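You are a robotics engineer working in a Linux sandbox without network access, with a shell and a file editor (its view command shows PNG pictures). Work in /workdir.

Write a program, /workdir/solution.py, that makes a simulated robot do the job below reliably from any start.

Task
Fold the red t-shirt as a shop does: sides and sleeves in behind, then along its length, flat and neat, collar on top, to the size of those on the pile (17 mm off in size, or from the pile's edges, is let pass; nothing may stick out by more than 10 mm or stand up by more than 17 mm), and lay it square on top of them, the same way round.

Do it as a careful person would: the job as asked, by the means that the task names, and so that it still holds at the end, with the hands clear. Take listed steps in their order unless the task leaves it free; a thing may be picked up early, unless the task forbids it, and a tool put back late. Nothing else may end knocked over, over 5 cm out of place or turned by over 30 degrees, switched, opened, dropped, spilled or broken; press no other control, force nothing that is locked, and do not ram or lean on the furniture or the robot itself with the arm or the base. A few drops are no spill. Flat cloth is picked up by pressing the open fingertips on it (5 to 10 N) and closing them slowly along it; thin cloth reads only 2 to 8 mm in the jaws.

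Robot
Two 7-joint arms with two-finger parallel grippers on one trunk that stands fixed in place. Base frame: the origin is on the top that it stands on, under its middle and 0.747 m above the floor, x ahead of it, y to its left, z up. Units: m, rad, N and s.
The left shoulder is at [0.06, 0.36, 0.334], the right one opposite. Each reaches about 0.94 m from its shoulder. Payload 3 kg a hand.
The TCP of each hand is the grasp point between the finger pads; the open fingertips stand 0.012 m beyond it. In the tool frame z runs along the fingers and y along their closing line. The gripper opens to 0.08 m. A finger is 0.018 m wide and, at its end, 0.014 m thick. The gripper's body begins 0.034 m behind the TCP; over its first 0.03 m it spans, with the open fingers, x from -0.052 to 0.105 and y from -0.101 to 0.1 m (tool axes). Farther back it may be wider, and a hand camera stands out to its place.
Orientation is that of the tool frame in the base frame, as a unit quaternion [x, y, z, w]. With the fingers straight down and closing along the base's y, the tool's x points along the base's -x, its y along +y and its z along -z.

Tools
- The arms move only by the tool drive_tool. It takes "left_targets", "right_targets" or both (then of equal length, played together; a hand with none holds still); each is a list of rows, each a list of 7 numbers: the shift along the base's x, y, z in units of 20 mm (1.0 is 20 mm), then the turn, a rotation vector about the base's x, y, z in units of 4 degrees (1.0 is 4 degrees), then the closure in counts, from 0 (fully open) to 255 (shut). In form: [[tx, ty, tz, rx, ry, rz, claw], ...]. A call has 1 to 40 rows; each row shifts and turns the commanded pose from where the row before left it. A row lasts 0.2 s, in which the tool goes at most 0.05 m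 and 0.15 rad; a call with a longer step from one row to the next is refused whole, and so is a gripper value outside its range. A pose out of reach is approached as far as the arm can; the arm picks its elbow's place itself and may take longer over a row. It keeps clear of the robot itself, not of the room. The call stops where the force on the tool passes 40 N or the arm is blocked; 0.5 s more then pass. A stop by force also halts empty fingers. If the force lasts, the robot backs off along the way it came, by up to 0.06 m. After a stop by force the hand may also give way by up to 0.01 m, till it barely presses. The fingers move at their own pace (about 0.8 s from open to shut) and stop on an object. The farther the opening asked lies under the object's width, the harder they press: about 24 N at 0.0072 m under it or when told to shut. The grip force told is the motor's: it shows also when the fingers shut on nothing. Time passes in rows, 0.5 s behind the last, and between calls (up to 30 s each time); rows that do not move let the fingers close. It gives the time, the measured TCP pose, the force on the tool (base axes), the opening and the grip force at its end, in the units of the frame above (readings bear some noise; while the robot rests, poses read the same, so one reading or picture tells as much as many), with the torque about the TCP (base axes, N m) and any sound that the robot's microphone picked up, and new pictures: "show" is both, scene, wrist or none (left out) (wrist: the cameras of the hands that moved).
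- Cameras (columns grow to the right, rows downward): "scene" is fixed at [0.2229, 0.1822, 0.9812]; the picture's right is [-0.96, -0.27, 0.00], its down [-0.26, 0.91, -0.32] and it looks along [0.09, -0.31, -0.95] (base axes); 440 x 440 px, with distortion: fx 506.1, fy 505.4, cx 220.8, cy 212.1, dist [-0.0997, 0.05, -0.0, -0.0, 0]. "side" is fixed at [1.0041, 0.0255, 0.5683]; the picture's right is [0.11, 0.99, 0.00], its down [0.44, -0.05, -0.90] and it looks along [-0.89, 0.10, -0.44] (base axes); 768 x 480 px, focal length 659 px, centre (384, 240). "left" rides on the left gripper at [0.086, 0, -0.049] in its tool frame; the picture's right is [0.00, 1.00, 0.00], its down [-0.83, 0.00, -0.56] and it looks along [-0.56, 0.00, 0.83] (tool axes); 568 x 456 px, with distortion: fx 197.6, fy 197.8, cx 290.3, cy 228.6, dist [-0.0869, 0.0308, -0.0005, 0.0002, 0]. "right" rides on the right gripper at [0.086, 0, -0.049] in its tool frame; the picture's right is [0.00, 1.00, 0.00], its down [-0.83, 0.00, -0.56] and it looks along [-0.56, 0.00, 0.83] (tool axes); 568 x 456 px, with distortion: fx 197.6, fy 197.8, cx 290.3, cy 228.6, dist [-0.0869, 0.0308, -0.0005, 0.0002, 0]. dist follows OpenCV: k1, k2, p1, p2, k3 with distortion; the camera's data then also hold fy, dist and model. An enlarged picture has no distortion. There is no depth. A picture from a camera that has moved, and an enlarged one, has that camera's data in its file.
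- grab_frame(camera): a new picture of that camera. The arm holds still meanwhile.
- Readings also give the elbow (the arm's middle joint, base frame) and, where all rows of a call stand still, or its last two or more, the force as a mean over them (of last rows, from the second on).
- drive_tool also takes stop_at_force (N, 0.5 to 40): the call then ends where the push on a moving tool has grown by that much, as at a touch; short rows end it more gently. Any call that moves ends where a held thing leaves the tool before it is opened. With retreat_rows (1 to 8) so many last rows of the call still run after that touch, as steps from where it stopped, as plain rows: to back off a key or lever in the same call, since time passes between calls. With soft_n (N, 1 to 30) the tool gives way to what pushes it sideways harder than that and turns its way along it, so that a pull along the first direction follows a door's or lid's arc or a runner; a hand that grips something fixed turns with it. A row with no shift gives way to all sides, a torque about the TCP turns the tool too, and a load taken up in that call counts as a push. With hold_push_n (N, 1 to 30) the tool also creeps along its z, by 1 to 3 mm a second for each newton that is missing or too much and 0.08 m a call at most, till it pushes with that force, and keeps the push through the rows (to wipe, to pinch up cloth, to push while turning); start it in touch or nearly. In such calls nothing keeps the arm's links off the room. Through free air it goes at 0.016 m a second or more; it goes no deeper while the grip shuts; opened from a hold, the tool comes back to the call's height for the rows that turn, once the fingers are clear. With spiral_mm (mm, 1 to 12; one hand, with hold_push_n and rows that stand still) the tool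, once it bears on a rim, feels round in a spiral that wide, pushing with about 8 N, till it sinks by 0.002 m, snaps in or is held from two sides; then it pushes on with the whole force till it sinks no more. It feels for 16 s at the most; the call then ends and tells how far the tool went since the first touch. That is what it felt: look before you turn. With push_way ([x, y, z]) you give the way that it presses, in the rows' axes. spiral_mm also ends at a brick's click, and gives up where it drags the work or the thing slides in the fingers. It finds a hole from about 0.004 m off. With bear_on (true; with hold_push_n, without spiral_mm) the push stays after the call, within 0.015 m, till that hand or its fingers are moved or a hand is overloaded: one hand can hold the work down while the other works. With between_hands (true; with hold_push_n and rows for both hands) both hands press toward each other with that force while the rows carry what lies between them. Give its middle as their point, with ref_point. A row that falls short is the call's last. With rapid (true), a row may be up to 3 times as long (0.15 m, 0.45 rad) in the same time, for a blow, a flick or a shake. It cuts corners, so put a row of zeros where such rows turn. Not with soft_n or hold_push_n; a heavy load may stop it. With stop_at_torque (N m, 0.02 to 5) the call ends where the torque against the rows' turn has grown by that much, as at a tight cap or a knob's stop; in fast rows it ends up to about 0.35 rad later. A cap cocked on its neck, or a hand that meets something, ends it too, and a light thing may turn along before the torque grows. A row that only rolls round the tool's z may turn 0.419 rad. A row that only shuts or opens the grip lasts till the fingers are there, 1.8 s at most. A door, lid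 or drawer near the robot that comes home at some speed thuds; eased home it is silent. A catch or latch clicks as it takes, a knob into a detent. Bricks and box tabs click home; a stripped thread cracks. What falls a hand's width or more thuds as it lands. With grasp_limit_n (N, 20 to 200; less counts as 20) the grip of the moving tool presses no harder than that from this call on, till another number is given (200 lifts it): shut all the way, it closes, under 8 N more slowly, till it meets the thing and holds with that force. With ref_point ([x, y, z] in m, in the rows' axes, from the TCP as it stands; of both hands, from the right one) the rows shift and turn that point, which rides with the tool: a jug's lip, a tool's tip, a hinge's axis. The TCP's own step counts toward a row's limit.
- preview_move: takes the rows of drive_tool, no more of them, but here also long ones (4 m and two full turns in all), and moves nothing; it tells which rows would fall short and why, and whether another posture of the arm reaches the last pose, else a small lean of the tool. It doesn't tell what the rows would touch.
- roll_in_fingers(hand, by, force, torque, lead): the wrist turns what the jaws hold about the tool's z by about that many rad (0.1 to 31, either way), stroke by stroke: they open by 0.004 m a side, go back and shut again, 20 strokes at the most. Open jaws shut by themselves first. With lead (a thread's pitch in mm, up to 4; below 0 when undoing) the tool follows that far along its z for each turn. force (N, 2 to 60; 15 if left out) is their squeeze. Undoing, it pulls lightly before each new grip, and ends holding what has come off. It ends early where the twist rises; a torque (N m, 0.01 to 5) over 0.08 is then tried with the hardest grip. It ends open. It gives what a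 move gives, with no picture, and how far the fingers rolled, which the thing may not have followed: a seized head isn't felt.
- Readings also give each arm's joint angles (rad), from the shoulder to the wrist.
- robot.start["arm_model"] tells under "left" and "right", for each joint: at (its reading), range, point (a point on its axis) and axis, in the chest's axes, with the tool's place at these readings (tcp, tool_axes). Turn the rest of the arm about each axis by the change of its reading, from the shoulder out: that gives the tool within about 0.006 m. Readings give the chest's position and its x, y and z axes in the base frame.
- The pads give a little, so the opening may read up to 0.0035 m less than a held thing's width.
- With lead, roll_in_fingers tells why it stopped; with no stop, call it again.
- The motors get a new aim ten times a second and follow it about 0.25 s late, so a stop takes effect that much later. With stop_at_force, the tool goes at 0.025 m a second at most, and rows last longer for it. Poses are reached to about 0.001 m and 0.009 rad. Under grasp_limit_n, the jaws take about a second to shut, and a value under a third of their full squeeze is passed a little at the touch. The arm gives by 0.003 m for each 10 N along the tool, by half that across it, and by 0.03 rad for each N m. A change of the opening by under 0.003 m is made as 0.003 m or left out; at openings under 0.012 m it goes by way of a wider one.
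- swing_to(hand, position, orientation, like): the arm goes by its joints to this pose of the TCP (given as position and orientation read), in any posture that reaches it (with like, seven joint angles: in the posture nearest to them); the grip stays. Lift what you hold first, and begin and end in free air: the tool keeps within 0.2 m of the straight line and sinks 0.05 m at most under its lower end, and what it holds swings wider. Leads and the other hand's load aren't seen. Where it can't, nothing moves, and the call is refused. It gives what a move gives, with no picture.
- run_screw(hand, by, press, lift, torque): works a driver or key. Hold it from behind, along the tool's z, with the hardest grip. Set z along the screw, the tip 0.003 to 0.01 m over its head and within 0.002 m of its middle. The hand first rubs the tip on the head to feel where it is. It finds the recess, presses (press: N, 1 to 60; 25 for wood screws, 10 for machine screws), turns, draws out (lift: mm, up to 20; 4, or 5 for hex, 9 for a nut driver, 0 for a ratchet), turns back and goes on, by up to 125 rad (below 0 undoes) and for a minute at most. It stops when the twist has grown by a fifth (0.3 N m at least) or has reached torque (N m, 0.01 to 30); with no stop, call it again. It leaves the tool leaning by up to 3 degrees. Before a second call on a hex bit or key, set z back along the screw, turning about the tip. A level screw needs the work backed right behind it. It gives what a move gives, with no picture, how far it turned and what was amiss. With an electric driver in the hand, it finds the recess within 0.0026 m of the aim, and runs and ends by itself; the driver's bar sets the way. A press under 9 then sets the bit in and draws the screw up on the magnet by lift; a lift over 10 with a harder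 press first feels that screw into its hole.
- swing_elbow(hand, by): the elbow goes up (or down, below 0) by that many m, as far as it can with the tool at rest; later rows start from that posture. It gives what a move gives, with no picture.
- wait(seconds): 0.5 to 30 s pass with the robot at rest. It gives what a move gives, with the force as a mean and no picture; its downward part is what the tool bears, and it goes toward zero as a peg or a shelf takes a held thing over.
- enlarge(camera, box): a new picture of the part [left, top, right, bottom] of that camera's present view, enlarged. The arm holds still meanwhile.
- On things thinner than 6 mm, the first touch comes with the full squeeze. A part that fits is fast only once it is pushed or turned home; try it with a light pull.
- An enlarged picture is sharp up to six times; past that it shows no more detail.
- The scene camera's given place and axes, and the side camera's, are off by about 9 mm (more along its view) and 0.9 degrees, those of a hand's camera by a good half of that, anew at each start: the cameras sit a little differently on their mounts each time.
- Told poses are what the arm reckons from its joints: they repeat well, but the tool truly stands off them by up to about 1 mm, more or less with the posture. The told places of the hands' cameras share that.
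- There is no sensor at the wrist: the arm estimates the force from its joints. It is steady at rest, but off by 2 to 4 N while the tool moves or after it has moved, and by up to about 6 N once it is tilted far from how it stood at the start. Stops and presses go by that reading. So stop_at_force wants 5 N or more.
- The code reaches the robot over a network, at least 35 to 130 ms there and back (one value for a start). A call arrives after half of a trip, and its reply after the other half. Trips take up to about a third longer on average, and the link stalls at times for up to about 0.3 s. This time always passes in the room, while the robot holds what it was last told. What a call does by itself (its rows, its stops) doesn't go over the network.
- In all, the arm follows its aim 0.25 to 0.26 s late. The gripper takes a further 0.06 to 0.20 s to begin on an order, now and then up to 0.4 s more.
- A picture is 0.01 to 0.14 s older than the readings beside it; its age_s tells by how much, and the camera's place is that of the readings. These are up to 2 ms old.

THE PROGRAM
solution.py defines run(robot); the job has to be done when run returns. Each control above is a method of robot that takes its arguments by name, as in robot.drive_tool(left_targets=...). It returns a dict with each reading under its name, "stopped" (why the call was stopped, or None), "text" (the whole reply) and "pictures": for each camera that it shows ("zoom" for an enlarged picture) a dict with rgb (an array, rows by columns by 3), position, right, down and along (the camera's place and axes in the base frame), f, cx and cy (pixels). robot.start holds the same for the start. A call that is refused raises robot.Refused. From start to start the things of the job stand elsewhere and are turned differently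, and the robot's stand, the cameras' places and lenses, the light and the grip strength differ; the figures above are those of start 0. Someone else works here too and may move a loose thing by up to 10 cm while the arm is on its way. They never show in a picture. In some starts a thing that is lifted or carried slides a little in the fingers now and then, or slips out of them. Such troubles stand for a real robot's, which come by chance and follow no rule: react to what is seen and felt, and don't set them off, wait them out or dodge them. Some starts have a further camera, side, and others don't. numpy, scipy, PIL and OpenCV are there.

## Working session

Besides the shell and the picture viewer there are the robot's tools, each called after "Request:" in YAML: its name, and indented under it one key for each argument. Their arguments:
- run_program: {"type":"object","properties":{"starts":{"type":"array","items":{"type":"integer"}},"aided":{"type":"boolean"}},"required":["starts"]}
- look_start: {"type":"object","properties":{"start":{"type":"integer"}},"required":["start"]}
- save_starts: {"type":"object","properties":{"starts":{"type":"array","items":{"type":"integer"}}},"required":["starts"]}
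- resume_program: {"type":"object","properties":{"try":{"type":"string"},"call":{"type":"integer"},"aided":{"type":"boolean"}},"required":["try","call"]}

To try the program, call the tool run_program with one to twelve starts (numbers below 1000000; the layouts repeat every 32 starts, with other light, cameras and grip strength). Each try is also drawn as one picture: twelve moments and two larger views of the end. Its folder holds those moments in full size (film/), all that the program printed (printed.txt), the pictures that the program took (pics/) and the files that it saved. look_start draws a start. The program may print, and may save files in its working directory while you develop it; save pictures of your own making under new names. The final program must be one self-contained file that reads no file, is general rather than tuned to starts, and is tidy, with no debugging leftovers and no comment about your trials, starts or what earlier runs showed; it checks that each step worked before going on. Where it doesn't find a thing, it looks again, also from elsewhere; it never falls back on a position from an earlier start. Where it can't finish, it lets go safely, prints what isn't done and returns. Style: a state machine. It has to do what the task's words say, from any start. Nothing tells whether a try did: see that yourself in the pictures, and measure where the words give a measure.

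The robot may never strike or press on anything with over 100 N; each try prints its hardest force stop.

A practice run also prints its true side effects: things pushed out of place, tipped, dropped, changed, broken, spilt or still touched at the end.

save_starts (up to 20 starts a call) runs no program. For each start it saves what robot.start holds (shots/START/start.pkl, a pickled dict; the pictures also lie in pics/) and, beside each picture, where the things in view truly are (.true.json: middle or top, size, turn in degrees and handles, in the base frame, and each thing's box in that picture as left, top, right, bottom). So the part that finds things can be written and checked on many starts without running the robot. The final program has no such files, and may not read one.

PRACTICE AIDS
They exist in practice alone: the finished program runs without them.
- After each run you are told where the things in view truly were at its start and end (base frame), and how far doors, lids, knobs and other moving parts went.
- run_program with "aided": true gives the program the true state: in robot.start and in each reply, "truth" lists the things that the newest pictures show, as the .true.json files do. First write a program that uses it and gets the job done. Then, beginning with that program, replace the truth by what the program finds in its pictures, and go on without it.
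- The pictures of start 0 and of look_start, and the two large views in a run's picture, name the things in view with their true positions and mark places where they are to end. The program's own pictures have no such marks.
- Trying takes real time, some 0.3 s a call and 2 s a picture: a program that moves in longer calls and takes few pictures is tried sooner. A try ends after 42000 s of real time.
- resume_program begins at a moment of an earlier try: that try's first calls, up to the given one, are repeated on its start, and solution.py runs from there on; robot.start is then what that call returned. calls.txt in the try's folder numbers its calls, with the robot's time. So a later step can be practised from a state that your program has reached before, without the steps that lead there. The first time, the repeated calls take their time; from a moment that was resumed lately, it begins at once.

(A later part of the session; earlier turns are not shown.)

```bash
cd /workdir/dev; sed -n 278,326p m50_job.py; cat m40_hands.py
```

```text
        return self.shake_out(plan)

    def spread(self):
        """Hangs the shirt between two corners and lays it down away from the robot."""
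        bench, level = self.bench, self.bench.table.height
        grips = {h: Grip(*self.outline.tip(corner, self.inset(0.016)), 45, 0.036)
                 for h, corner in zip(HANDS, self.far_corners())}
        apart = norm(grips["left"].place - grips["right"].place)
        half = np.clip(0.44, apart + 0.005, apart + 0.06) / 2
        cloth = mirrored([[0, 0.16, 0], [0.15, 0.17, 0], [0.33, 0.22, 0.11]])
        hands = {h: [[-0.04, SIDE[h] * half, 0.35], [0.3, SIDE[h] * half, 0.02], [0, SIDE[h] * 0.15, 0]] for h in HANDS}
        options = []
        for site in bench.sites(range(-30, 31, 5), cloth, hands, lambda origins, angle: (
                (angle / 15) ** 2 + 20 * np.linalg.norm(origins - [0.16, 0], axis=1)
                + 100 * np.maximum(0, 0.35 - bench.table.inset(origins)))):
            room = min(bench.table.inset(site.place([0, side * half])) for side in (1, -1))
            end = min(0.33, (room - 0.04) / (site.axes[0] @ bench.table.normal))
            ways = {h: [Way(at(site.place([0.12, SIDE[h] * half]), level + 0.37), give=FREE),
                        Way(at(site.place([-0.04, SIDE[h] * half]), level + 0.37), give=FREE, speed=0.2), Way(rows=2),
                        Way(at(site.place([0.07, SIDE[h] * half]), level + 0.28), give=FREE),
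                        Way(at(site.place([end, SIDE[h] * half]), level + 0.37 - end), give=FREE),
                        Way(at(site.place([end, SIDE[h] * half]), level + 0.02))] for h in HANDS}
            options += bench.pinching(grips, ways)
        try:
            plan = self.body.plan(options, 25)
        except NoWay:
            return self.draw_out
        return self.shake_out(plan)

    def lay_by_hem(self):
        """Raises the hem till the collar falls open, and lays the shirt down toward the robot.

        The sleeves stay on the table all the while: in the air they would droop and come to lie underneath.
        """
        bench, level, frame = self.bench, self.bench.table.height, self.frame
        own = frame.own(self.outline.points)
        own = own[own[:, 0] < 0.05]
        corners = [frame.place(own[np.argmax(side * own[:, 1] - own[:, 0])] + self.inset(0.011) * np.array([1, -side]))
                   for side in (1, -1)]
        angle = heading(corners[0] - corners[1]) - 90
        grips = {h: Grip(corner, angle + 30 * SIDE[h], 35) for h, corner in zip(HANDS, corners)}
        half, top = norm(corners[0] - corners[1]) / 2 + 0.001, 0.29 + 0.015 * self.hem_lays
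        cloth = mirrored([[0, BODY, 0], [0.25, BODY, 0.03], [*SLEEVE_TIP, 0.08], [0.42, 0.09, 0.13]])
        hands = {h: [[0.01, SIDE[h] * half, 0.02], [0.3, SIDE[h] * half, top]] for h in HANDS}

        def price(origins, turn):
            sleeves = origins[:, None] + Frame((0, 0), turn).place(SLEEVE_TIP * [[1, 1], [1, -1]])
            return ((turn / 20) ** 2 + ((turn - angle) / 30) ** 2 + 0.3 * excess(0.5 - bench.table.inset(origins)) ** 0.5
                    + np.minimum(excess(0.05 - bench.table.inset(sleeves)), 12).sum(axis=1))


# ----------------------------------------------------------------------------------------------
# Handling cloth
# ----------------------------------------------------------------------------------------------

HOVER, LIGHT_PUSH = 0.09, 0.002
# How far the pile stays behind a hand that draws it along.
LAG = 0.008
# How much of a folded shirt is taken between the fingers to carry it, and how far it then hangs down.
BITE, HANGING = 0.07, 0.19
WORK_AREA = ((-0.1, -0.75), (0.75, 0.75))
# Poses of the left hand for a wide view, as place, yaw and pitch; those of the right hand are opposite.
WIDE_VIEWS = (([0.375, 0.3, 0.49], 0, 22), ([0.33, 0.5, 0.47], 35, 10), ([0.36, 0.22, 0.49], -10, 0))


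class Grip:
    """Where to pinch, along which heading the fingers close, and by how many degrees that may be off."""

    def __init__(self, place, closing, play=12, opening=0.03, lean=(0.0, 0.0)):
        self.place, self.closing, self.play = np.asarray(place, float), closing, play
        self.opening, self.lean = opening, lean


def part(ways, first, last=None):
    return {hand: w[first:last] for hand, w in ways.items()}


def tip_rise(pitch):
    """How high the middle of a pitched fingertip stands when its edge touches."""
    return 0.008 * abs(math.sin(math.radians(pitch)))


def excess(*amounts):
    """The sum of the squares of those amounts that are above zero, in square centimetres."""
    return sum(np.maximum(0, 100 * amount) ** 2 for amount in amounts)


def mirrored(half):
    """The corners round a shape, from those along its left half."""
    return np.vstack([half, np.array(half)[::-1] * [1, -1, 1]])


def filled(corners):
    """Places all over the shape with these corners; further columns are blended along with them."""
    corners = np.array(corners, float)
    rim = np.vstack([np.linspace(a, b, int(norm((b - a)[:2]) / 0.08) + 1, endpoint=False)
                     for a, b in zip(corners, np.roll(corners, -1, axis=0))])
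    middle = rim.mean(axis=0)
    return np.vstack([rim, (rim[::2] + middle) / 2, middle])


class Bench:
    """The robot at its table: looks, finds room, and pinches, carries and lets go of cloth."""

    def __init__(self, robot):
        self.robot, self.body = robot, Body(robot)
        self.table = self.pile = None
        self.camera_shifts = {hand: np.zeros(3) for hand in HANDS}
        self.camera_turns = {hand: np.zeros(3) for hand in HANDS}

    def set_pile(self, pile):
        self.pile = self.body.pile = pile

    # Looking

    def picture(self, hand, data=None):
        picture = Picture(data or self.robot.grab_frame(camera=hand)["pictures"][hand])
        picture.correct(self.body.measured(hand), self.camera_shifts[hand], self.camera_turns[hand])
        return picture

    def enlarged(self, hand, picture, points):
        pixels = np.clip(picture.project(points), 0, picture.size)
        box = np.r_[pixels.min(axis=0), pixels.max(axis=0)].astype(int)
        if (box[2:] - box[:2]).min() < 20:
            return picture
        return self.picture(hand, self.robot.enlarge(camera=hand, box=box.tolist())["pictures"]["zoom"])

    def go(self, ways):
        """Takes empty hands to these waypoints, one for each."""
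        ways = {h: [w] for h, w in ways.items() if norm(self.body.now[h].pose[:3] - w.tip) > 0.01}
        if ways:
            self.check(self.body.begin(self.body.plan([ways])))

    def view(self, place, yaw, pitch):
        """Takes the left hand to this pose, and the right one opposite."""
        self.go({h: Way(np.multiply(place, [1, SIDE[h], 1]), yaw * SIDE[h], pitch, give=EXACT) for h in HANDS})

    def rest(self):
        """Takes the hands to where they see the table from the mast to its edge."""
        deep = np.interp(self.table.far, [0.52, 0.68], [0, 1])
        self.view(rest_place("left") + 0.08 * deep * UP, 0, 18 - 3 * deep)

    def stand_aside(self, hand):
        self.go({hand: Way(np.array([0.31, 0.58 * SIDE[hand], 0.3]), 40 * SIDE[hand], 10, give=EXACT)})

    def look(self, thickness=0.005):
        """The outline of the red shirt on the table, seen by both hands."""
        height = self.table.height + thickness
        self.rest()
        for next_view in (*WIDE_VIEWS, None):
            pictures = {h: self.picture(h) for h in HANDS}
            rough = Outline(pictures.values(), is_red, height, self.table, Grid(*WORK_AREA, 0.005))
            if rough.area > 0.006:
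                break
            if next_view is None:
                raise Lost("the red t-shirt is not in sight")
            self.view(*next_view)
        low, high = rough.points.min(axis=0) - 0.05, rough.points.max(axis=0) + 0.05
        corners = np.array([[x, y, height] for x in (low[0], high[0]) for y in (low[1], high[1])])
        pictures = [self.enlarged(h, p, corners) for h, p in pictures.items()]
        return Outline(pictures, is_red, height, self.table, Grid(low, high, 0.0015))

    def look_down(self, place, height, shifts=(0.0,)):
        """Close pictures of this place from above, with a hand shifted sideways by so much for each."""
        hand = self.nearest_first(place)[0]
        bearing = heading(place - self.body.arms[hand].foot)
        plan = self.body.plan([{hand: [Way(at(Frame(place, yaw).place([0.063, shift]), height + 0.25), yaw, 18, give=EXACT)
                                       for shift in shifts]} for yaw in bearing + np.array([0, 30, -30, 70, -70])])
        corners = np.array([at(place + 0.2 * direction(a), height) for a in range(0, 360, 30)])
        pictures = []
        for i in range(len(shifts)):
            self.check(self.body.move(part(plan.ways, i, i + 1)) if i else self.body.begin(plan))
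            pictures.append(self.enlarged(hand, self.picture(hand), corners))
        return pictures

    def look_at_pile(self, colour):
        """The outline of what lies on the pile."""
        middle, top = self.pile.middle, self.pile.top
        return Outline(self.look_down(middle, top), colour, top + 0.014, self.table, Grid(middle - 0.2, middle + 0.2, 0.0015))

    def unmoved(self, outline, hand, place):
        """Whether the hand's camera still sees the outline round this place."""
        grid = Grid(place[:2] - 0.08, place[:2] + 0.08, 0.002)
        picture = self.picture(hand)
        rgb, seen = grid.flatten(picture, outline.height)
        seen &= picture.unhidden(np.dstack([grid.xy, np.full(grid.shape, outline.height)])) & outline.shows(grid.xy)
        inside = seen & (outline.grid.sample(outline.plain, grid.xy) > 0.012)
        outside = seen & (outline.depth(grid.xy) < -0.02)
        if not outside.any():
            return True
        red = is_red(*tones(rgb, outside))
        return (inside & ~red).sum() <= 0.15 * inside.sum() and (outside & red).sum() <= 0.15 * outside.sum()

    # Finding room

    def awkward(self, hand, xy, height):
        """A rough price for bringing the fingertips to these places."""
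        arms = self.body.arms
        own, other, mast = (np.linalg.norm(xy - p, axis=-1) for p in (arms[hand].foot, arms[OTHER[hand]].foot, 0))
        passing = (xy[..., 0] - arms[hand].foot[0]) / own * norm(arms["left"].foot - arms["right"].foot)
        amounts = [np.interp(height, [0.1, 0.33], [0.235, 0.15]) - own, (own - 0.74) / 3, own - 0.86, 0.22 - other,
                   (0.16 - passing) * (own > 0.65),
                   np.interp(height, [0.1, 0.2], [0.16, 0.13]) - mast, (0.1 - self.pile.beside(xy)) * (height < 0.04)]
        return (excess(*amounts, *[xy @ normal + 0.12 - far for normal, far in self.body.walls])
                + 0.05 * (height < 0.1) * excess(0.31 - own, 0.25 - mast))

    def crowded(self, xy, margin=0.0, overhang=0.0):
        """A rough price for laying cloth at these places."""
        return excess(0.015 + margin - overhang - self.table.inset(xy),
                      *[0.03 + margin + xy @ outward - far for outward, far in self.table.sides],
                      2 * (0.015 + margin - self.pile.beside(xy)),
                      2 * (0.07 + margin - np.linalg.norm(xy, axis=-1)),
                      1.5 * (margin - beside_plates(xy)))

    def sites(self, angles, cloth, hands, price=None, count=3):
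        """The frames that leave the most room, the best one first.

        In the frame's own axes, cloth lists the corners with the overhang allowed there, and hands lists
        each hand's places with their heights. price adds to that, by origin and angle.
        """
        origins = Grid((0.0, -0.5), (0.68, 0.5), 0.0125).xy.reshape(-1, 2)
        angles, cloth = np.array(angles, float), filled(cloth)
        cloth[-1, 2] = -0.07  # with its middle near the edge, cloth slides off the table
        prices = np.zeros((len(angles), len(origins)))
        for row, angle in zip(prices, angles):
            turn = Frame((0, 0), angle)
            row += 0.5 * self.crowded(origins[:, None] + turn.place(cloth[:, :2]), overhang=cloth[:, 2]).sum(axis=1)
            good = row < row.min() + 150
            row[good] += price(origins[good], angle) if price else 0
            for hand, places in hands.items():
                places = np.array(places, float)
                row[good] += self.awkward(hand, origins[good, None] + turn.place(places[:, :2]), places[:, 2]).sum(axis=1)
            row[~good] = np.inf
        found, dearest = [], 2 * prices.min() + 30
        while len(found) < count and prices.min() < dearest:
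            i, j = np.unravel_index(prices.argmin(), prices.shape)
            found.append(Frame(origins[j], angles[i]))
            prices[np.ix_(np.abs(wrap(angles - angles[i])) < 12, np.linalg.norm(origins - origins[j], axis=1) < 0.03)] = np.inf
        return found

    def routes(self, shifts, cloth=None):
        """For each of these shifts of the pile, a price for drawing it there and the shift at which the route bends."""
        rim = self.pile.frame.place(packet_pattern()[::4])
        bends = shifts[:, None] * [[0.5, 0.5], [1, 0], [0, 1], [1, 0.4], [0.4, 1]]
        plate_gap, prices = min(beside_plates(rim).min() - 0.003, 0.01), 0
        for stop in (bends / 3, 2 * bends / 3, bends, *(bends + share * (shifts[:, None] - bends) for share in (0.3, 0.6, 1))):
            rims = rim + stop[:, :, None]
            prices += excess(plate_gap - beside_plates(rims), 0.07 - np.linalg.norm(rims, axis=-1),
                             -0.03 - self.table.inset(rims), cloth.depth(rims) + 0.02 if cloth else 0).max(axis=-1)
        prices = 20 * prices + 30 * (np.linalg.norm(bends, axis=-1) + np.linalg.norm(shifts[:, None] - bends, axis=-1))
        return prices.min(axis=1), bends[np.arange(len(shifts)), prices.argmin(axis=1)]

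    def open_place(self, hand):
        """The middle of the free part of the table."""
        ring = [[*(0.15 * direction(a)), 0] for a in range(0, 360, 45)]
        return self.sites([0], ring, {hand: [[0, 0, 0]]},
                          lambda origins, _: 20 * np.linalg.norm(origins - [0.32, 0], axis=1), 1)[0].origin

    # Moving

    @staticmethod
    def check(stopped):
        if stopped:
            raise Trouble(f"a move was stopped: {stopped}")

    def pinching(self, grips, carry, level=None):
        """The ways to take these grips, carry them along these waypoints and let go: one for each turn of the hands."""
        level, choices = self.table.height if level is None else level, []
        for hand, grip in grips.items():
            bearing = heading(grip.place - self.body.arms[hand].foot)
            end = next(way.tip for way in reversed(carry[hand]) if way.tip is not None)
            leave = [Way(claw=claw_for(grip.opening)), Way(end + 0.03 * UP),
                     Way(end + 0.05 * UP + 0.06 * unit(rest_place(hand) - end), give=FREE)]
            choices.append([[Way(at(grip.place, level + HOVER), bearing + turn, give=(grip.play, 20, 0), lean=grip.lean),
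                             Way(at(grip.place, level + 0.03)), Way(at(grip.place, level), claw=claw_for(grip.opening))]
                            + carry[hand] + leave
                            for turn in sorted((wrap(grip.closing + k - bearing) for k in (90, -90)), key=abs)])
        return [dict(zip(grips, ways)) for ways in itertools.product(*choices)]

    def folding(self, spans, closing, thickness):
        """The ways to fold with both hands. Each span is a place to pinch and the place to lay it on."""
        def apart(start):
            outward = start - spans[:, 0].mean(axis=0)
            return np.interp(norm(outward), [0.06, 0.13], [22, 0]) * unit(outward)

        def arc(start, end):
            middle, level = (start + end) / 2, self.table.height + 0.008
            ways = [Way(at(middle + (start - middle) * math.cos(a), level + 0.75 * norm(start - middle) * math.sin(a)),
                        speed=0.15) for a in np.radians([45, 90, 135])]
            ways[1].give, ways[1].lean = (15, 20, 20), apart(start)
            return ways + [Way(at(end, self.table.height + thickness), give=(15, 20, 12),
                               lean=20 * unit(end - start) + apart(start), speed=0.12)]

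        orders = sorted((dict(zip(HANDS, np.array(order))) for order in (spans, spans[::-1])),
                        key=lambda order: sum(self.awkward(h, span, 0).sum() - 20 * SIDE[h] * span[0, 1]
                                              for h, span in order.items()))
        return [ways for order in orders for ways in self.pinching(
            {h: Grip(span[0], closing, 15, 0.026, apart(span[0])) for h, span in order.items()},
            {h: arc(*span) for h, span in order.items()})]

    def sliding(self, places, frame, goal):
        """The ways to slide cloth from one frame to another with both hands, on two of these places of its own."""
        turn, middle = wrap(goal.angle - frame.angle), places.mean(axis=0)
        steps = int(abs(turn) // 15) + 1
        paths = np.array([frame.toward(goal, share, middle).place(places) for share in np.linspace(0, 1, steps + 1)])
        left, right = ((self.awkward(h, paths, 0) + excess(0.035 - self.table.inset(paths))).max(axis=0) for h in HANDS)
        apart = paths[:, :, None] - paths[:, None]
        prices = left[:, None] + right + (0.3 * excess(0.24 - np.linalg.norm(apart, axis=-1))
                                          + 0.02 * excess(0.15 - apart[..., 1])).max(axis=0)
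        options = []
        for pair in zip(*np.unravel_index(np.argsort(prices, axis=None)[:9:4], prices.shape)):
            options += self.pinching(
                {h: Grip(paths[0, i], heading(paths[:, i].mean(axis=0) - self.body.arms[h].foot) + 90 - turn / 2, 60, 0.02)
                 for h, i in zip(HANDS, pair)},
                {h: [Way(at(place, self.table.height), spin=turn / steps, speed=0.1) for place in paths[1:, i]]
                 for h, i in zip(HANDS, pair)})
        return options

    def laying(self, frame, level, pile, hands=HANDS):
        """The ways to lift a folded shirt by its fold and lay it on a pile, collar end first.

        The pinches reach in as far as the sleeves, so that the side folds don't swing open as it hangs.
        """
        goal, hang = pile.frame, pile.top + HANGING
        turn = wrap(goal.angle - frame.angle)
        halfway = Frame((frame.place([0.08, 0]) + goal.place([0.225, 0])) / 2, frame.angle + turn / 2)
        halfway.origin[0] = max(halfway.origin[0], 0.3)
        steps = [(frame, 0.04, level + 0.1, 0, 15), (frame, 0.08, hang + 0.03, 0, 25),
                 (halfway, 0, hang + 0.04, turn / 2, 30), (goal, 0.225, hang + 0.03, turn / 2, 35),
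                 (goal, 0.215, hang, 0, 35), (goal, 0.12, hang - 0.095, 0, 30), (goal, BITE - 0.024, pile.top + 0.014, 0, 12)]
        grips, ways = {}, {}
        for hand in hands:
            side = SIDE[hand] * np.sign(goal.axes[1, 1]) * (len(hands) - 1)
            grips[hand] = Grip(frame.place([BITE / 2 - 0.004, 0.05 * side]), frame.angle, 3 + 9 * abs(side),
                               BITE + 0.008, 15 * side * frame.axes[1])
            ways[hand] = [Way(at(site.place([along, 0.05 * side]), height), give=(10 * abs(side), 12, roll), spin=spin,
                              lean=20 * side * site.axes[1], speed=0.15, rows=3) for site, along, height, spin, roll in steps]
        return self.pinching(grips, ways, level)

    def dragging(self, legs):
        """The ways to draw the pile through these shifts, by a hand on its top."""
        places, top = self.pile.middle + np.array(legs), self.pile.top
        return [ways for hand in self.nearest_first(places[0]) for ways in self.pinching(
            {hand: Grip(self.pile.middle, heading(places[0] - self.body.arms[hand].foot) + 90, 60, 0.075)},
            {hand: [Way(at(place, top), speed=0.08) for place in places]}, top)]

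    def patting(self, own, opening):
        """The ways to press on the top of the pile at this place of its own, with the fingers across it."""
        place = self.pile.frame.place(own)
        return [ways for hand in self.nearest_first(place) for ways in self.pinching(
            {hand: Grip(place, self.pile.frame.angle + 90, 10, opening)}, {hand: [Way(at(place, self.pile.top))]}, self.pile.top)]

    def nearest_first(self, place):
        return sorted(HANDS, key=lambda hand: norm(place - self.body.arms[hand].foot))

    def cost(self, options, enough=14.0, pile=None):
        """The cost of the easiest of these moves with the pile standing so; infinite where there is no way."""
        self.body.pile = pile or self.pile
        try:
            return self.body.plan(options, enough).cost
        except NoWay:
            return math.inf
        finally:
            self.body.pile = self.pile

    def holds(self, hand):
        return self.body.now[hand].claw == SHUT and self.body.opening(hand) > 0.0008

    def yielded(self, hand):
        """How far the fingertips stand above the place that they are told."""
        return self.body.tip(hand)[2] - self.body.now[hand].pose[2]

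    def press(self, ways, thickness):
        """Goes gently down toward these waypoints till the fingertips bear on cloth of at most this thickness.

        The push is felt by how far the arm gives. Gives the places to tell the hands for a light push. These
        always lie above the table top, on which the closing fingers would judder.
        """
        body = self.body
        floors = {h: w.tip + tip_rise(w.pitch) * UP for h, w in ways.items()}
        self.check(body.move({h: [Way(floors[h] + (thickness + left) * UP, claw=w.claw, speed=speed)
                                  for left, speed in ((0.024, 0.15), (0.009, 0.04), (0.004, 0.013))] for h, w in ways.items()}))
        unloaded, free = {h: np.clip(self.yielded(h), -0.004, 0.001) for h in ways}, body.last
        lowest = {h: self.table.height + tip_rise(w.pitch) + 0.0005 - unloaded[h] for h, w in ways.items()}

        def bears(hand):
            force = body.last[hand + "_ft_force"][2] - free[hand + "_ft_force"][2]
            return (self.yielded(hand) - unloaded[hand] > (0.0008 if force > 2 else 0.0016)
                    or body.now[hand].pose[2] < lowest[hand] + 0.0002)

        while True:
            steps = {h: [Way(at(floors[h], max(body.now[h].pose[2] - 0.0025, lowest[h])))] for h in ways if not bears(h)}
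            if not steps:
                return {h: at(floors[h], max(body.tip(h)[2] - unloaded[h] - LIGHT_PUSH, lowest[h])) for h in ways}
            if any(body.tip(h)[2] < floors[h][2] - 0.012 for h in steps):
                raise Trouble("the fingertips found nothing to bear on")
            self.check(body.move(steps))

    def touch(self, plan, outline, thickness):
        """Sets the fingertips on the cloth as planned, unless it has been moved. Gives the places for a light push."""
        self.check(self.body.begin(plan))
        if outline and not all(self.unmoved(outline, hand, w[2].tip) for hand, w in plan.ways.items()):
            raise Trouble("the t-shirt is no longer where it was seen")
        return self.press({h: w[2] for h, w in plan.ways.items()}, thickness)

    def pinch(self, plan, outline, thickness):
        """Takes the grips of a plan. Gives the rest of the plan."""
        body, tips = self.body, self.touch(plan, outline, thickness)
        for _ in range(4):
            openings = np.arange(max(map(body.opening, tips)), 0.012, -0.006)
            stopped = body.move({h: [Way(tip, claw=claw_for(opening)) for opening in openings]
                                 + [Way(tip, claw=SHUT), Way(tip + 0.011 * UP)] for h, tip in tips.items()})
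            # Cloth that buckles between the closing fingers may be told as lost.
            if not stopped or "left the tool" not in stopped:
                break
        self.check(stopped)
        if not all(self.holds(hand) for hand in plan.ways):
            raise Trouble("a pinch took no cloth")
        return part(plan.ways, 3)

    def push(self, plan, outline, thickness, deeper=0.0):
        """Slides what is under the open fingertips along a plan."""
        self.check(self.body.move({
            h: [Way(at(w.tip, tip[2] - deeper), w.yaw, speed=w.speed) for w in plan.ways[h][2:-3]]
            + [Way(w.tip + (tip[2] - plan.ways[h][2].tip[2]) * UP, w.yaw, w.pitch, w.roll, EXACT) for w in plan.ways[h][-2:]]
            for h, tip in self.touch(plan, outline, thickness).items()}))

    def drag(self, shift, thickness, cloth=None):
        """Draws the pile along by this shift, round the outline of cloth on the table."""
        bend = self.routes(shift[None], cloth)[1][0]
        self.stand_aside(self.nearest_first(self.pile.middle + bend)[1])
        self.push(self.body.plan(self.dragging((bend, shift + LAG * unit(shift - bend)))), None, thickness, LIGHT_PUSH)
        self.set_pile(self.pile.moved(shift))

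    def carry(self, ways):
        """Carries the pinched cloth along the rest of a plan and lets go of it."""
        self.check(self.body.move(part(ways, 0, -3)))
        if not all(self.holds(hand) for hand in ways):
            raise Trouble("the cloth slipped out of the fingers")
        self.check(self.try_moves(part(ways, -3, last) for last in (None, -1, -2)))

    def try_moves(self, moves):
        """Makes the first of these moves that there is room for."""
        for ways in moves:
            try:
                return self.body.move(ways)
            except NoWay:
                continue
        return None

    def let_go(self):
        """Puts down on the table whatever is held, opens the hands and lifts them clear."""
        body, level = self.body, self.table.height
        holding = [h for h in HANDS if self.holds(h)]
        if holding and max(body.tip(h)[2] for h in holding) > level + 0.05:
            middle = np.mean([body.tip(h) for h in holding], axis=0)
            shift = at(self.open_place(holding[0]) - middle[:2], 0)
            self.try_moves({h: [Way(body.tip(h) + share * shift, give=FREE),
                                Way(at(body.tip(h) + share * shift, level + height), give=FREE)] for h in holding}
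                           for height in (0.05, 0.1) for share in (1.0, 0.7, 0.4))
        body.move({h: [Way(claw=claw_for(0.04))] for h in HANDS})
        for hand in sorted(HANDS, key=lambda h: -body.tip(h)[2]):
            tip = body.tip(hand)
            if tip[2] < level + 0.15:
                outward = at(unit(tip[:2] - body.arms[hand].foot), 0)
                self.try_moves({hand: [Way(tip + 0.02 * UP), Way(at(tip + shift, level + 0.18), give=FREE)]}
                               for shift in (0 * UP, 0.05 * outward, np.array([0.1, 0, 0]), -0.08 * outward))
```

```bash
cd /workdir/dev; cat m30_sight.py m20_camera.py
```

```text
def tones(rgb, ground):
    """The colours in units of the table top's, which is the bright part of the given cells."""
    values = rgb[ground].astype(np.float32)
    white = np.median(values[values[:, 1] >= np.percentile(values[:, 1], 80)], axis=0)
    return np.moveaxis((cv2.GaussianBlur(rgb.astype(np.float32), (0, 0), 0.7) + 3) / (white + 3), 2, 0)


def is_red(red, green, blue):
    return (red > 1.32 * green) & (red > 1.28 * blue) & (green < 1.9 * blue)


def is_blue(red, green, blue):
    return (blue > 1.35 * red) & (blue > 1.16 * green)


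def largest_patch(mask):
    """The largest connected part of a mask, with its holes filled."""
    mask = cv2.morphologyEx(mask.astype(np.uint8), cv2.MORPH_OPEN, np.ones((3, 3), np.uint8))
    contours = cv2.findContours(mask, cv2.RETR_EXTERNAL, cv2.CHAIN_APPROX_SIMPLE)[0]
    patch = np.zeros_like(mask)
    if contours:
        cv2.drawContours(patch, [max(contours, key=cv2.contourArea)], 0, 1, -1)
    return patch > 0


# ----------------------------------------------------------------------------------------------
# Shapes
#
# A place on a shirt is two numbers: how far up from the hem, and how far to the left of the middle.
# ----------------------------------------------------------------------------------------------

BODY, SHOULDER, LENGTH = 0.156, 0.419, 0.436
SLEEVE_TIP = np.array([0.33, 0.248])
HALF_SHIRT = np.array([[0, BODY], [0.253, BODY], [0.25, 0.199], SLEEVE_TIP, [0.384, 0.16], [0.421, 0.07],
                       [LENGTH, 0.054], [0.425, 0.03]])
PACKET = np.array([0.22, 0.18])


def pattern(right=-1.0, left=1.0, bottom=0.0):
    """Points evenly spread round a t-shirt that is cut off at these lines."""
    corners = np.vstack([HALF_SHIRT, HALF_SHIRT[::-1] * [1, -1]])
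    for column, bound, sign in ((1, right, 1), (1, left, -1), (0, bottom, 1)):
        kept = []
        for a, b in zip(corners, np.roll(corners, -1, axis=0)):
            in_a, in_b = sign * (a[column] - bound), sign * (b[column] - bound)
            kept += [a] if in_a >= 0 else []
            kept += [a + (b - a) * in_a / (in_a - in_b)] if in_a * in_b < 0 else []
        corners = np.array(kept)
    corners = np.vstack([corners, corners[:1]])
    run = np.r_[0, np.cumsum(np.linalg.norm(np.diff(corners, axis=0), axis=1))]
    marks = np.arange(0, run[-1], 0.006)
    return np.c_[np.interp(marks, run, corners[:, 0]), np.interp(marks, run, corners[:, 1])]


def packet_pattern(size=PACKET):
    """Points round a folded t-shirt, counted from the middle of its fold."""
    return pattern(-size[1] / 2, size[1] / 2, LENGTH - size[0]) - [LENGTH - size[0], 0]


class Frame:
    """A shirt's own axes on the table: the origin, the heading from hem to collar, and the scales."""

    def __init__(self, origin, angle, scale=(1.0, 1.0)):
        self.origin, self.angle, self.scale = np.array(origin, float), float(angle), np.array(scale, float)
        self.axes = np.array([direction(angle), direction(angle + 90)])

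    def place(self, own):
        return self.origin + (np.asarray(own, float) * self.scale) @ self.axes

    def own(self, xy):
        return (np.asarray(xy, float)[..., :2] - self.origin) @ self.axes.T / self.scale

    def toward(self, goal, share, pivot):
        """The frame so far on the way to another, with this place of its own going straight."""
        turned = Frame((1 - share) * self.place(pivot) + share * goal.place(pivot),
                       self.angle + share * wrap(goal.angle - self.angle))
        return Frame(turned.place(-pivot), turned.angle)


class Outline:
    """A patch of one colour on a level plane, as far as all the pictures agree on it."""

    def __init__(self, pictures, colour, height, table, grid):
        self.grid, self.height = grid, height
        on_table = table.inset(grid.xy) > 0.002
        self.seen, coloured, ruled_out = np.zeros((3, *grid.shape), bool)
        for picture in pictures:
            rgb, seen = grid.flatten(picture, height)
            seen &= on_table & picture.unhidden(np.dstack([grid.xy, np.full(grid.shape, height)]))
            if seen.any():
                mask = seen & colour(*tones(rgb, seen))
                coloured |= mask
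                ruled_out |= seen & ~ndimage.binary_fill_holes(mask)
                self.seen |= seen
        self.mask = largest_patch(self.seen & ~ruled_out)
        self.area = self.mask.sum() * grid.cell ** 2
        self.printed = (self.mask & ~coloured).sum() * grid.cell ** 2
        self.points = grid.xy[self.mask]
        self.middle = self.points.mean(axis=0) if self.area else None
        inside, outside, self.in_view, self.plain = (
            grid.cell * (cv2.distanceTransform(m.astype(np.uint8), cv2.DIST_L2, 5) - 0.5)
            for m in (self.mask | ~self.seen, ~self.mask, self.seen, self.mask & coloured))
        self.depths = np.where(self.mask, inside, -outside)

    def depth(self, xy):
        """How far inside the patch these places are."""
        return self.grid.sample(self.depths, xy, -0.1)

    def shows(self, xy):
        return self.grid.sample(self.in_view, xy) > 0.006

    def agreement(self, xy, within=0.007):
        """For each of these places, how well it lies on the outline, from 0 to 1; unseen ones count a half."""
        return np.where(self.shows(xy), np.exp(-(self.depth(xy) / within) ** 2), 0.5)

    def refine(self, frame, points):
        """The frame near this one in which the points lie best on the outline."""
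        middle = points.mean(axis=0)

        def framed(x):
            trial = Frame((0, 0), frame.angle + 300 * x[2], frame.scale * (1 + 5 * x[3:]))
            return Frame(frame.place(middle) + x[:2] - trial.place(middle), trial.angle, trial.scale)

        def gaps(x):
            trial = framed(x)
            xy = trial.place(points)
            return np.r_[self.depth(xy) * self.shows(xy), np.repeat(0.015 * (trial.scale - 1), 8)]

        x = np.zeros(5)
        for softness in (0.01, 0.003):
            x = optimize.least_squares(gaps, x, loss="cauchy", f_scale=softness, x_scale=0.01, max_nfev=15).x
        return framed(x)

    def fit(self, points, angles=range(0, 360, 4)):
        """The frame in which a pattern lies best on the outline, going by its lower edge."""
        angles, cells, bottom = np.array(angles, float), self.points[::5], points[:, 0].min()
        low = points[points[:, 0] < bottom + 0.05, 1]
        frames = []
        for angle in angles:
            own = Frame((0, 0), angle).own(cells)
            edge = np.percentile(own[:, 0], 2) - 0.006
            across = np.percentile(own[own[:, 0] < edge + 0.05, 1], [2, 98]).mean()
            frames.append(Frame(Frame((0, 0), angle).place([edge - bottom, across - (low.min() + low.max()) / 2]), angle))
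        scores = np.array([self.agreement(f.place(points), 0.014).mean() for f in frames])
        best = []
        while len(best) < 4 and scores.max() > 0:
            best.append(self.refine(frames[scores.argmax()], points))
            scores[np.abs(wrap(angles - angles[scores.argmax()])) < 25] = 0
        return max(best, key=lambda f: self.agreement(f.place(points), 0.005).mean() - np.abs(f.scale - 1).sum())

    def hem(self):
        """The frame of a t-shirt whose hem lies flat on the robot's side of the patch; None if there is no such hem."""
        points = pattern()[pattern()[:, 0] < 0.06]
        frame = self.fit(points, range(-60, 61, 4))
        agreement, parts = self.agreement(frame.place(points), 0.01), np.sign(points[:, 1]) * (points[:, 0] > 0.004)
        fits = all(agreement[parts == part].mean() > 0.8 for part in (-1, 0, 1)) and abs(frame.scale[1] - 1) < 0.08
        return Frame(frame.origin, frame.angle) if fits else None

    def hull(self):
        return cv2.convexHull(self.points.astype(np.float32))[:, 0]

    def tip(self, place, inset):
        """A place to pinch the corner near this place, and the heading in which that corner points."""
        near = self.points[np.linalg.norm(self.points - place, axis=1) < 0.04]
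        outward = unit(place - near.mean(axis=0))
        return place - inset * outward, heading(outward)

    def edge(self, frame, axis, side, first, last):
        """The frame's own places on the edge that faces along one of its axes, from first to last on the other."""
        own = frame.own(self.points)
        slices = [own[np.abs(own[:, 1 - axis] - mark) < 0.003] for mark in np.arange(first, last, 0.006)]
        places = np.reshape([cells[np.argmax(side * cells[:, axis])] for cells in slices if len(cells)], (-1, 2))
        return places[self.shows(frame.place(places))]

    def farthest(self, place):
        return self.points[np.linalg.norm(self.points - place, axis=1).argmax()]


# ----------------------------------------------------------------------------------------------
# The table and the pile
# ----------------------------------------------------------------------------------------------

# The plates under the arms: the middle of the left one, and half their size.
PLATE, PLATE_HALF = np.array([0.03, 0.36]), np.array([0.13, 0.10])
# How far under its top a folded shirt is widest.
ROUNDING = 0.009


def box_distance(offsets, half):
    beyond = np.abs(offsets) - half
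    return np.linalg.norm(np.maximum(beyond, 0), axis=-1) + np.minimum(beyond.max(axis=-1), 0)


def beside_plates(xy):
    return box_distance(np.stack([xy[..., 0], np.abs(xy[..., 1])], -1) - PLATE, PLATE_HALF)


class Table:
    """The top that the robot stands on: its height, its front edge and its sides."""

    def __init__(self, pictures):
        self.height = -0.005
        grid, slopes = Grid((-0.1, -0.9), (0.9, 0.9), 0.004), []
        for picture in pictures:
            rgb, seen = grid.flatten(picture, self.height)
            tone = cv2.GaussianBlur(np.log(rgb.astype(np.float32) + 12), (0, 0), 1.0)
            slopes.append((*np.gradient(tone, axis=(0, 1)), cv2.erode(seen.astype(np.uint8), grid.disc(0.012))))

        def nearest_edge(angles, fars, along):
            """Heading and distance of the nearest long straight edge, and how clear it is."""
            score = np.zeros((len(angles), len(fars)))
            for row, normal in zip(score, map(direction, angles)):
                cells = np.round(grid.index(fars[:, None, None] * normal + along[:, None] * perp(normal))).astype(int)
                cells = tuple(np.moveaxis(np.clip(cells, 0, np.array(grid.shape) - 1), 2, 0))
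                edges = [(np.linalg.norm(dx[cells] * normal[0] + dy[cells] * normal[1], axis=-1)
                          - 2 * np.linalg.norm(dy[cells] * normal[0] - dx[cells] * normal[1], axis=-1)) * seen[cells]
                         for dx, dy, seen in slopes]
                row += np.clip(np.max(edges, axis=0) / 0.06, 0, 1).mean(axis=1)
            profile = score.max(axis=0)
            first = int(np.argmax(profile > 0.7 * profile.max()))
            peak = first + int(np.argmax(profile[first:first + 8]))
            return angles[np.argmax(score[:, peak])], fars[peak], profile[peak]

        angle, self.far, _ = nearest_edge(np.arange(-45, 45.1), np.arange(0.24, 0.86, 0.004), np.arange(-0.42, 0.421, 0.012))
        self.normal, self.sides = direction(angle), []
        for side in (1, -1):
            outward = side * perp(self.normal)
            least = PLATE * [1, side] @ outward + 0.08
            _, far, clear = nearest_edge([heading(outward)], np.arange(least + 0.03, 0.82, 0.004),
                                         -side * (self.far - np.arange(0.02, 0.3, 0.008)))
            self.sides.append((outward, far if clear > 0.6 else least))

    def inset(self, xy):
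        return self.far - np.asarray(xy)[..., :2] @ self.normal


class Pile:
    """The folded shirts: the height of their top, and its frame with the origin in the middle of the fold."""

    def __init__(self, pictures, table):
        wide = Grid((-0.1, -0.85), (0.8, 0.85), 0.005)
        found = max((Outline([p], is_blue, table.height + 0.05, table, wide) for p in pictures), key=lambda o: o.area)
        if found.area < 0.02:
            raise Trouble("the pile is not in sight")
        self.middle, self.top = found.middle, table.height + 0.06
        self.measure(pictures, table)

    def outline(self, pictures, table):
        return Outline(pictures, is_blue, self.top - ROUNDING, table, Grid(self.middle - 0.25, self.middle + 0.25, 0.0015))

    def measure(self, pictures, table):
        outline, points = self.outline(pictures, table), packet_pattern()
        if outline.area < 0.02:
            raise Trouble("the pile is not in sight")
        frame = outline.fit(points)
        self.frame, self.size = Frame(frame.origin, frame.angle), PACKET * frame.scale
        self.middle = self.frame.place([self.size[0] / 2, 0])

    def measure_height(self, first, second, table):
        """Sets the height at which two pictures from places side by side agree."""
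        middles = [self.outline([p], table).middle for p in (first, second)]
        if any(middle is None for middle in middles):
            raise Trouble("the pile is not in sight")
        base = (second.position - first.position)[:2]
        parallax = (middles[0] - middles[1]) @ base / (base @ base)
        self.top += (first.position[2] - self.top + ROUNDING) * parallax / (1 + parallax)

    def moved(self, shift):
        """The pile as it would stand after this shift."""
        pile = copy.copy(self)
        pile.frame, pile.middle = Frame(self.frame.origin + shift, self.frame.angle), self.middle + shift
        return pile

    def beside(self, xy):
        return box_distance(self.frame.own(xy) - [self.size[0] / 2, 0], self.size / 2 + 0.008)

    def distance(self, points):
        return np.maximum(self.beside(points), points[..., 2] - self.top)

# ----------------------------------------------------------------------------------------------
# Pictures
# ----------------------------------------------------------------------------------------------

class Picture:
    """A picture with the data of its camera."""

    def __init__(self, data):
        self.rgb = np.ascontiguousarray(data["rgb"], np.uint8)
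        self.position = np.array(data["position"], float)
        self.axes = np.array([data["right"], data["down"], data["along"]], float)
        self.focal = np.array([data["f"], data.get("fy", data["f"])], float)
        self.centre = np.array([data["cx"], data["cy"]], float)
        self.dist = np.array(data.get("dist", np.zeros(5)), float)
        self.size = np.array(self.rgb.shape[1::-1])

    def project(self, points):
        local = (np.asarray(points, float) - self.position) @ self.axes.T
        depth = np.maximum(local[..., 2], 1e-3)
        x, y = local[..., 0] / depth, local[..., 1] / depth
        k1, k2, p1, p2, k3 = self.dist
        r2 = x * x + y * y
        gain = 1 + r2 * (k1 + r2 * (k2 + r2 * k3))
        bent = np.stack([x * gain + 2 * p1 * x * y + p2 * (r2 + 2 * x * x),
                         y * gain + p1 * (r2 + 2 * y * y) + 2 * p2 * x * y], -1)
        return np.where(((local[..., 2] > 0.01) & (r2 < 6))[..., None], bent * self.focal + self.centre, -1e4)

    def unhidden(self, points):
        """Which of these points a hand's camera sees clear of its own fingers."""
        local = (points - self.position) @ self.axes.T
        return local[..., 1] < 0.26 * local[..., 2]

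    def correct(self, pose, shift, turn):
        """Shifts a hand's camera, and turns it about the fingertips, by amounts given in tool axes."""
        spin = Rotation.from_rotvec(rotation(pose) @ turn)
        self.position = pose[:3] + spin.apply(self.position + rotation(pose) @ shift - pose[:3])
        self.axes = spin.apply(self.axes)


class Grid:
    """Square cells on a level plane; rows run along the base's x and columns along its y."""

    def __init__(self, low, high, cell):
        self.low, self.cell = np.array(low, float), cell
        self.shape = tuple(int(round(n)) for n in (np.array(high) - self.low) / cell)
        self.xy = self.low + np.moveaxis(np.indices(self.shape), 0, -1) * cell

    def index(self, xy):
        return (np.asarray(xy, float) - self.low) / self.cell

    def sample(self, layer, xy, outside=0.0):
        where = self.index(xy)
        return ndimage.map_coordinates(layer, [where[..., 0], where[..., 1]], order=1, cval=outside)

    def disc(self, radius):
        n = 2 * max(1, int(round(radius / self.cell))) + 1
        return cv2.getStructuringElement(cv2.MORPH_ELLIPSE, (n, n))

    def flatten(self, picture, height):
        """The picture as it lies on the plane, and which cells it covers."""
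        pixels = picture.project(np.dstack([self.xy, np.full(self.shape, height)])).astype(np.float32)
        seen = ((pixels >= 1) & (pixels < picture.size - 2)).all(axis=2)
        return cv2.remap(picture.rgb, pixels[..., 0], pixels[..., 1], cv2.INTER_LINEAR), seen


def camera_shift(picture, pose):
    """How far a hand's camera sits off its told place, in tool axes, going by the ends of the dark open fingers."""
    rim = [[[0.008, side * y, -0.0025], [0.001, 0, 0.001]] for side in (1, -1) for y in np.linspace(0.043, 0.051, 5)]
    rim += [[[x, side * 0.04, -0.0025], [0, -side * 0.0014, 0]] for side in (1, -1) for x in np.linspace(-0.007, 0, 5)]
    rim, outward = np.moveaxis(rim, 1, 0)
    shade = cv2.GaussianBlur(np.log(picture.rgb.mean(axis=2) + 10), (0, 0), 0.006 * picture.focal[0])

    def shades(points):
        pixels = picture.project(pose[:3] + points @ rotation(pose).T)
        return ndimage.map_coordinates(shade, [pixels[..., 1], pixels[..., 0]], order=1, mode="nearest")

    shift = np.zeros(3)
    for reach, count in ((0.015, 21), (0.002, 15)):
        shifts = shift + np.array(list(itertools.product(np.linspace(-reach, reach, count), repeat=3)))[:, None]
        contrasts = np.minimum(shades(rim + outward - shifts) - shades(rim - outward - shifts), 1.2).mean(axis=1)
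        shift = shifts[contrasts.argmax(), 0]
    return shift if contrasts.max() > 0.3 else np.zeros(3)


def camera_turn(pictures, poses, height):
    """How a hand's camera is turned off its told axes, in tool axes, going by pictures taken from one place."""
    grid = Grid(pictures[0].position[:2] - 0.55, pictures[0].position[:2] + 0.55, 0.002)
    views = [(cv2.cvtColor(rgb, cv2.COLOR_RGB2GRAY), seen) for rgb, seen in (grid.flatten(p, height) for p in pictures)]
    matches = []
    for i, j in itertools.combinations(range(len(pictures)), 2):
        both = cv2.erode((views[i][1] & views[j][1]).astype(np.uint8), grid.disc(0.03))
        marks = cv2.goodFeaturesToTrack(views[i][0], 200, 0.005, 10, mask=both, blockSize=7)
        if marks is not None:
            found = cv2.calcOpticalFlowPyrLK(views[i][0], views[j][0], marks, None, maxLevel=1)[0]
            back = cv2.calcOpticalFlowPyrLK(views[j][0], views[i][0], found, None, maxLevel=1)[0]
            good = np.linalg.norm(back - marks, axis=2) < 0.5
            matches.append([(k, grid.low + grid.cell * cells[good][:, ::-1]) for k, cells in ((i, marks), (j, found))])

    def corrected(k, xy, turn):
        spin = Rotation.from_rotvec(rotation(poses[k]) @ turn)
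        eye = poses[k][:3] + spin.apply(pictures[k].position - poses[k][:3])
        rays = spin.apply(np.c_[xy, np.full(len(xy), height)] - pictures[k].position)
        return eye[:2] + rays[:, :2] * (height - eye[2]) / rays[:, 2:]

    def gaps(turn):
        return np.concatenate([0.1 * turn] + [(corrected(*a, turn) - corrected(*b, turn)).ravel() for a, b in matches])

    return optimize.least_squares(gaps, np.zeros(3), loss="cauchy", f_scale=0.0015, x_scale=0.01).x
```

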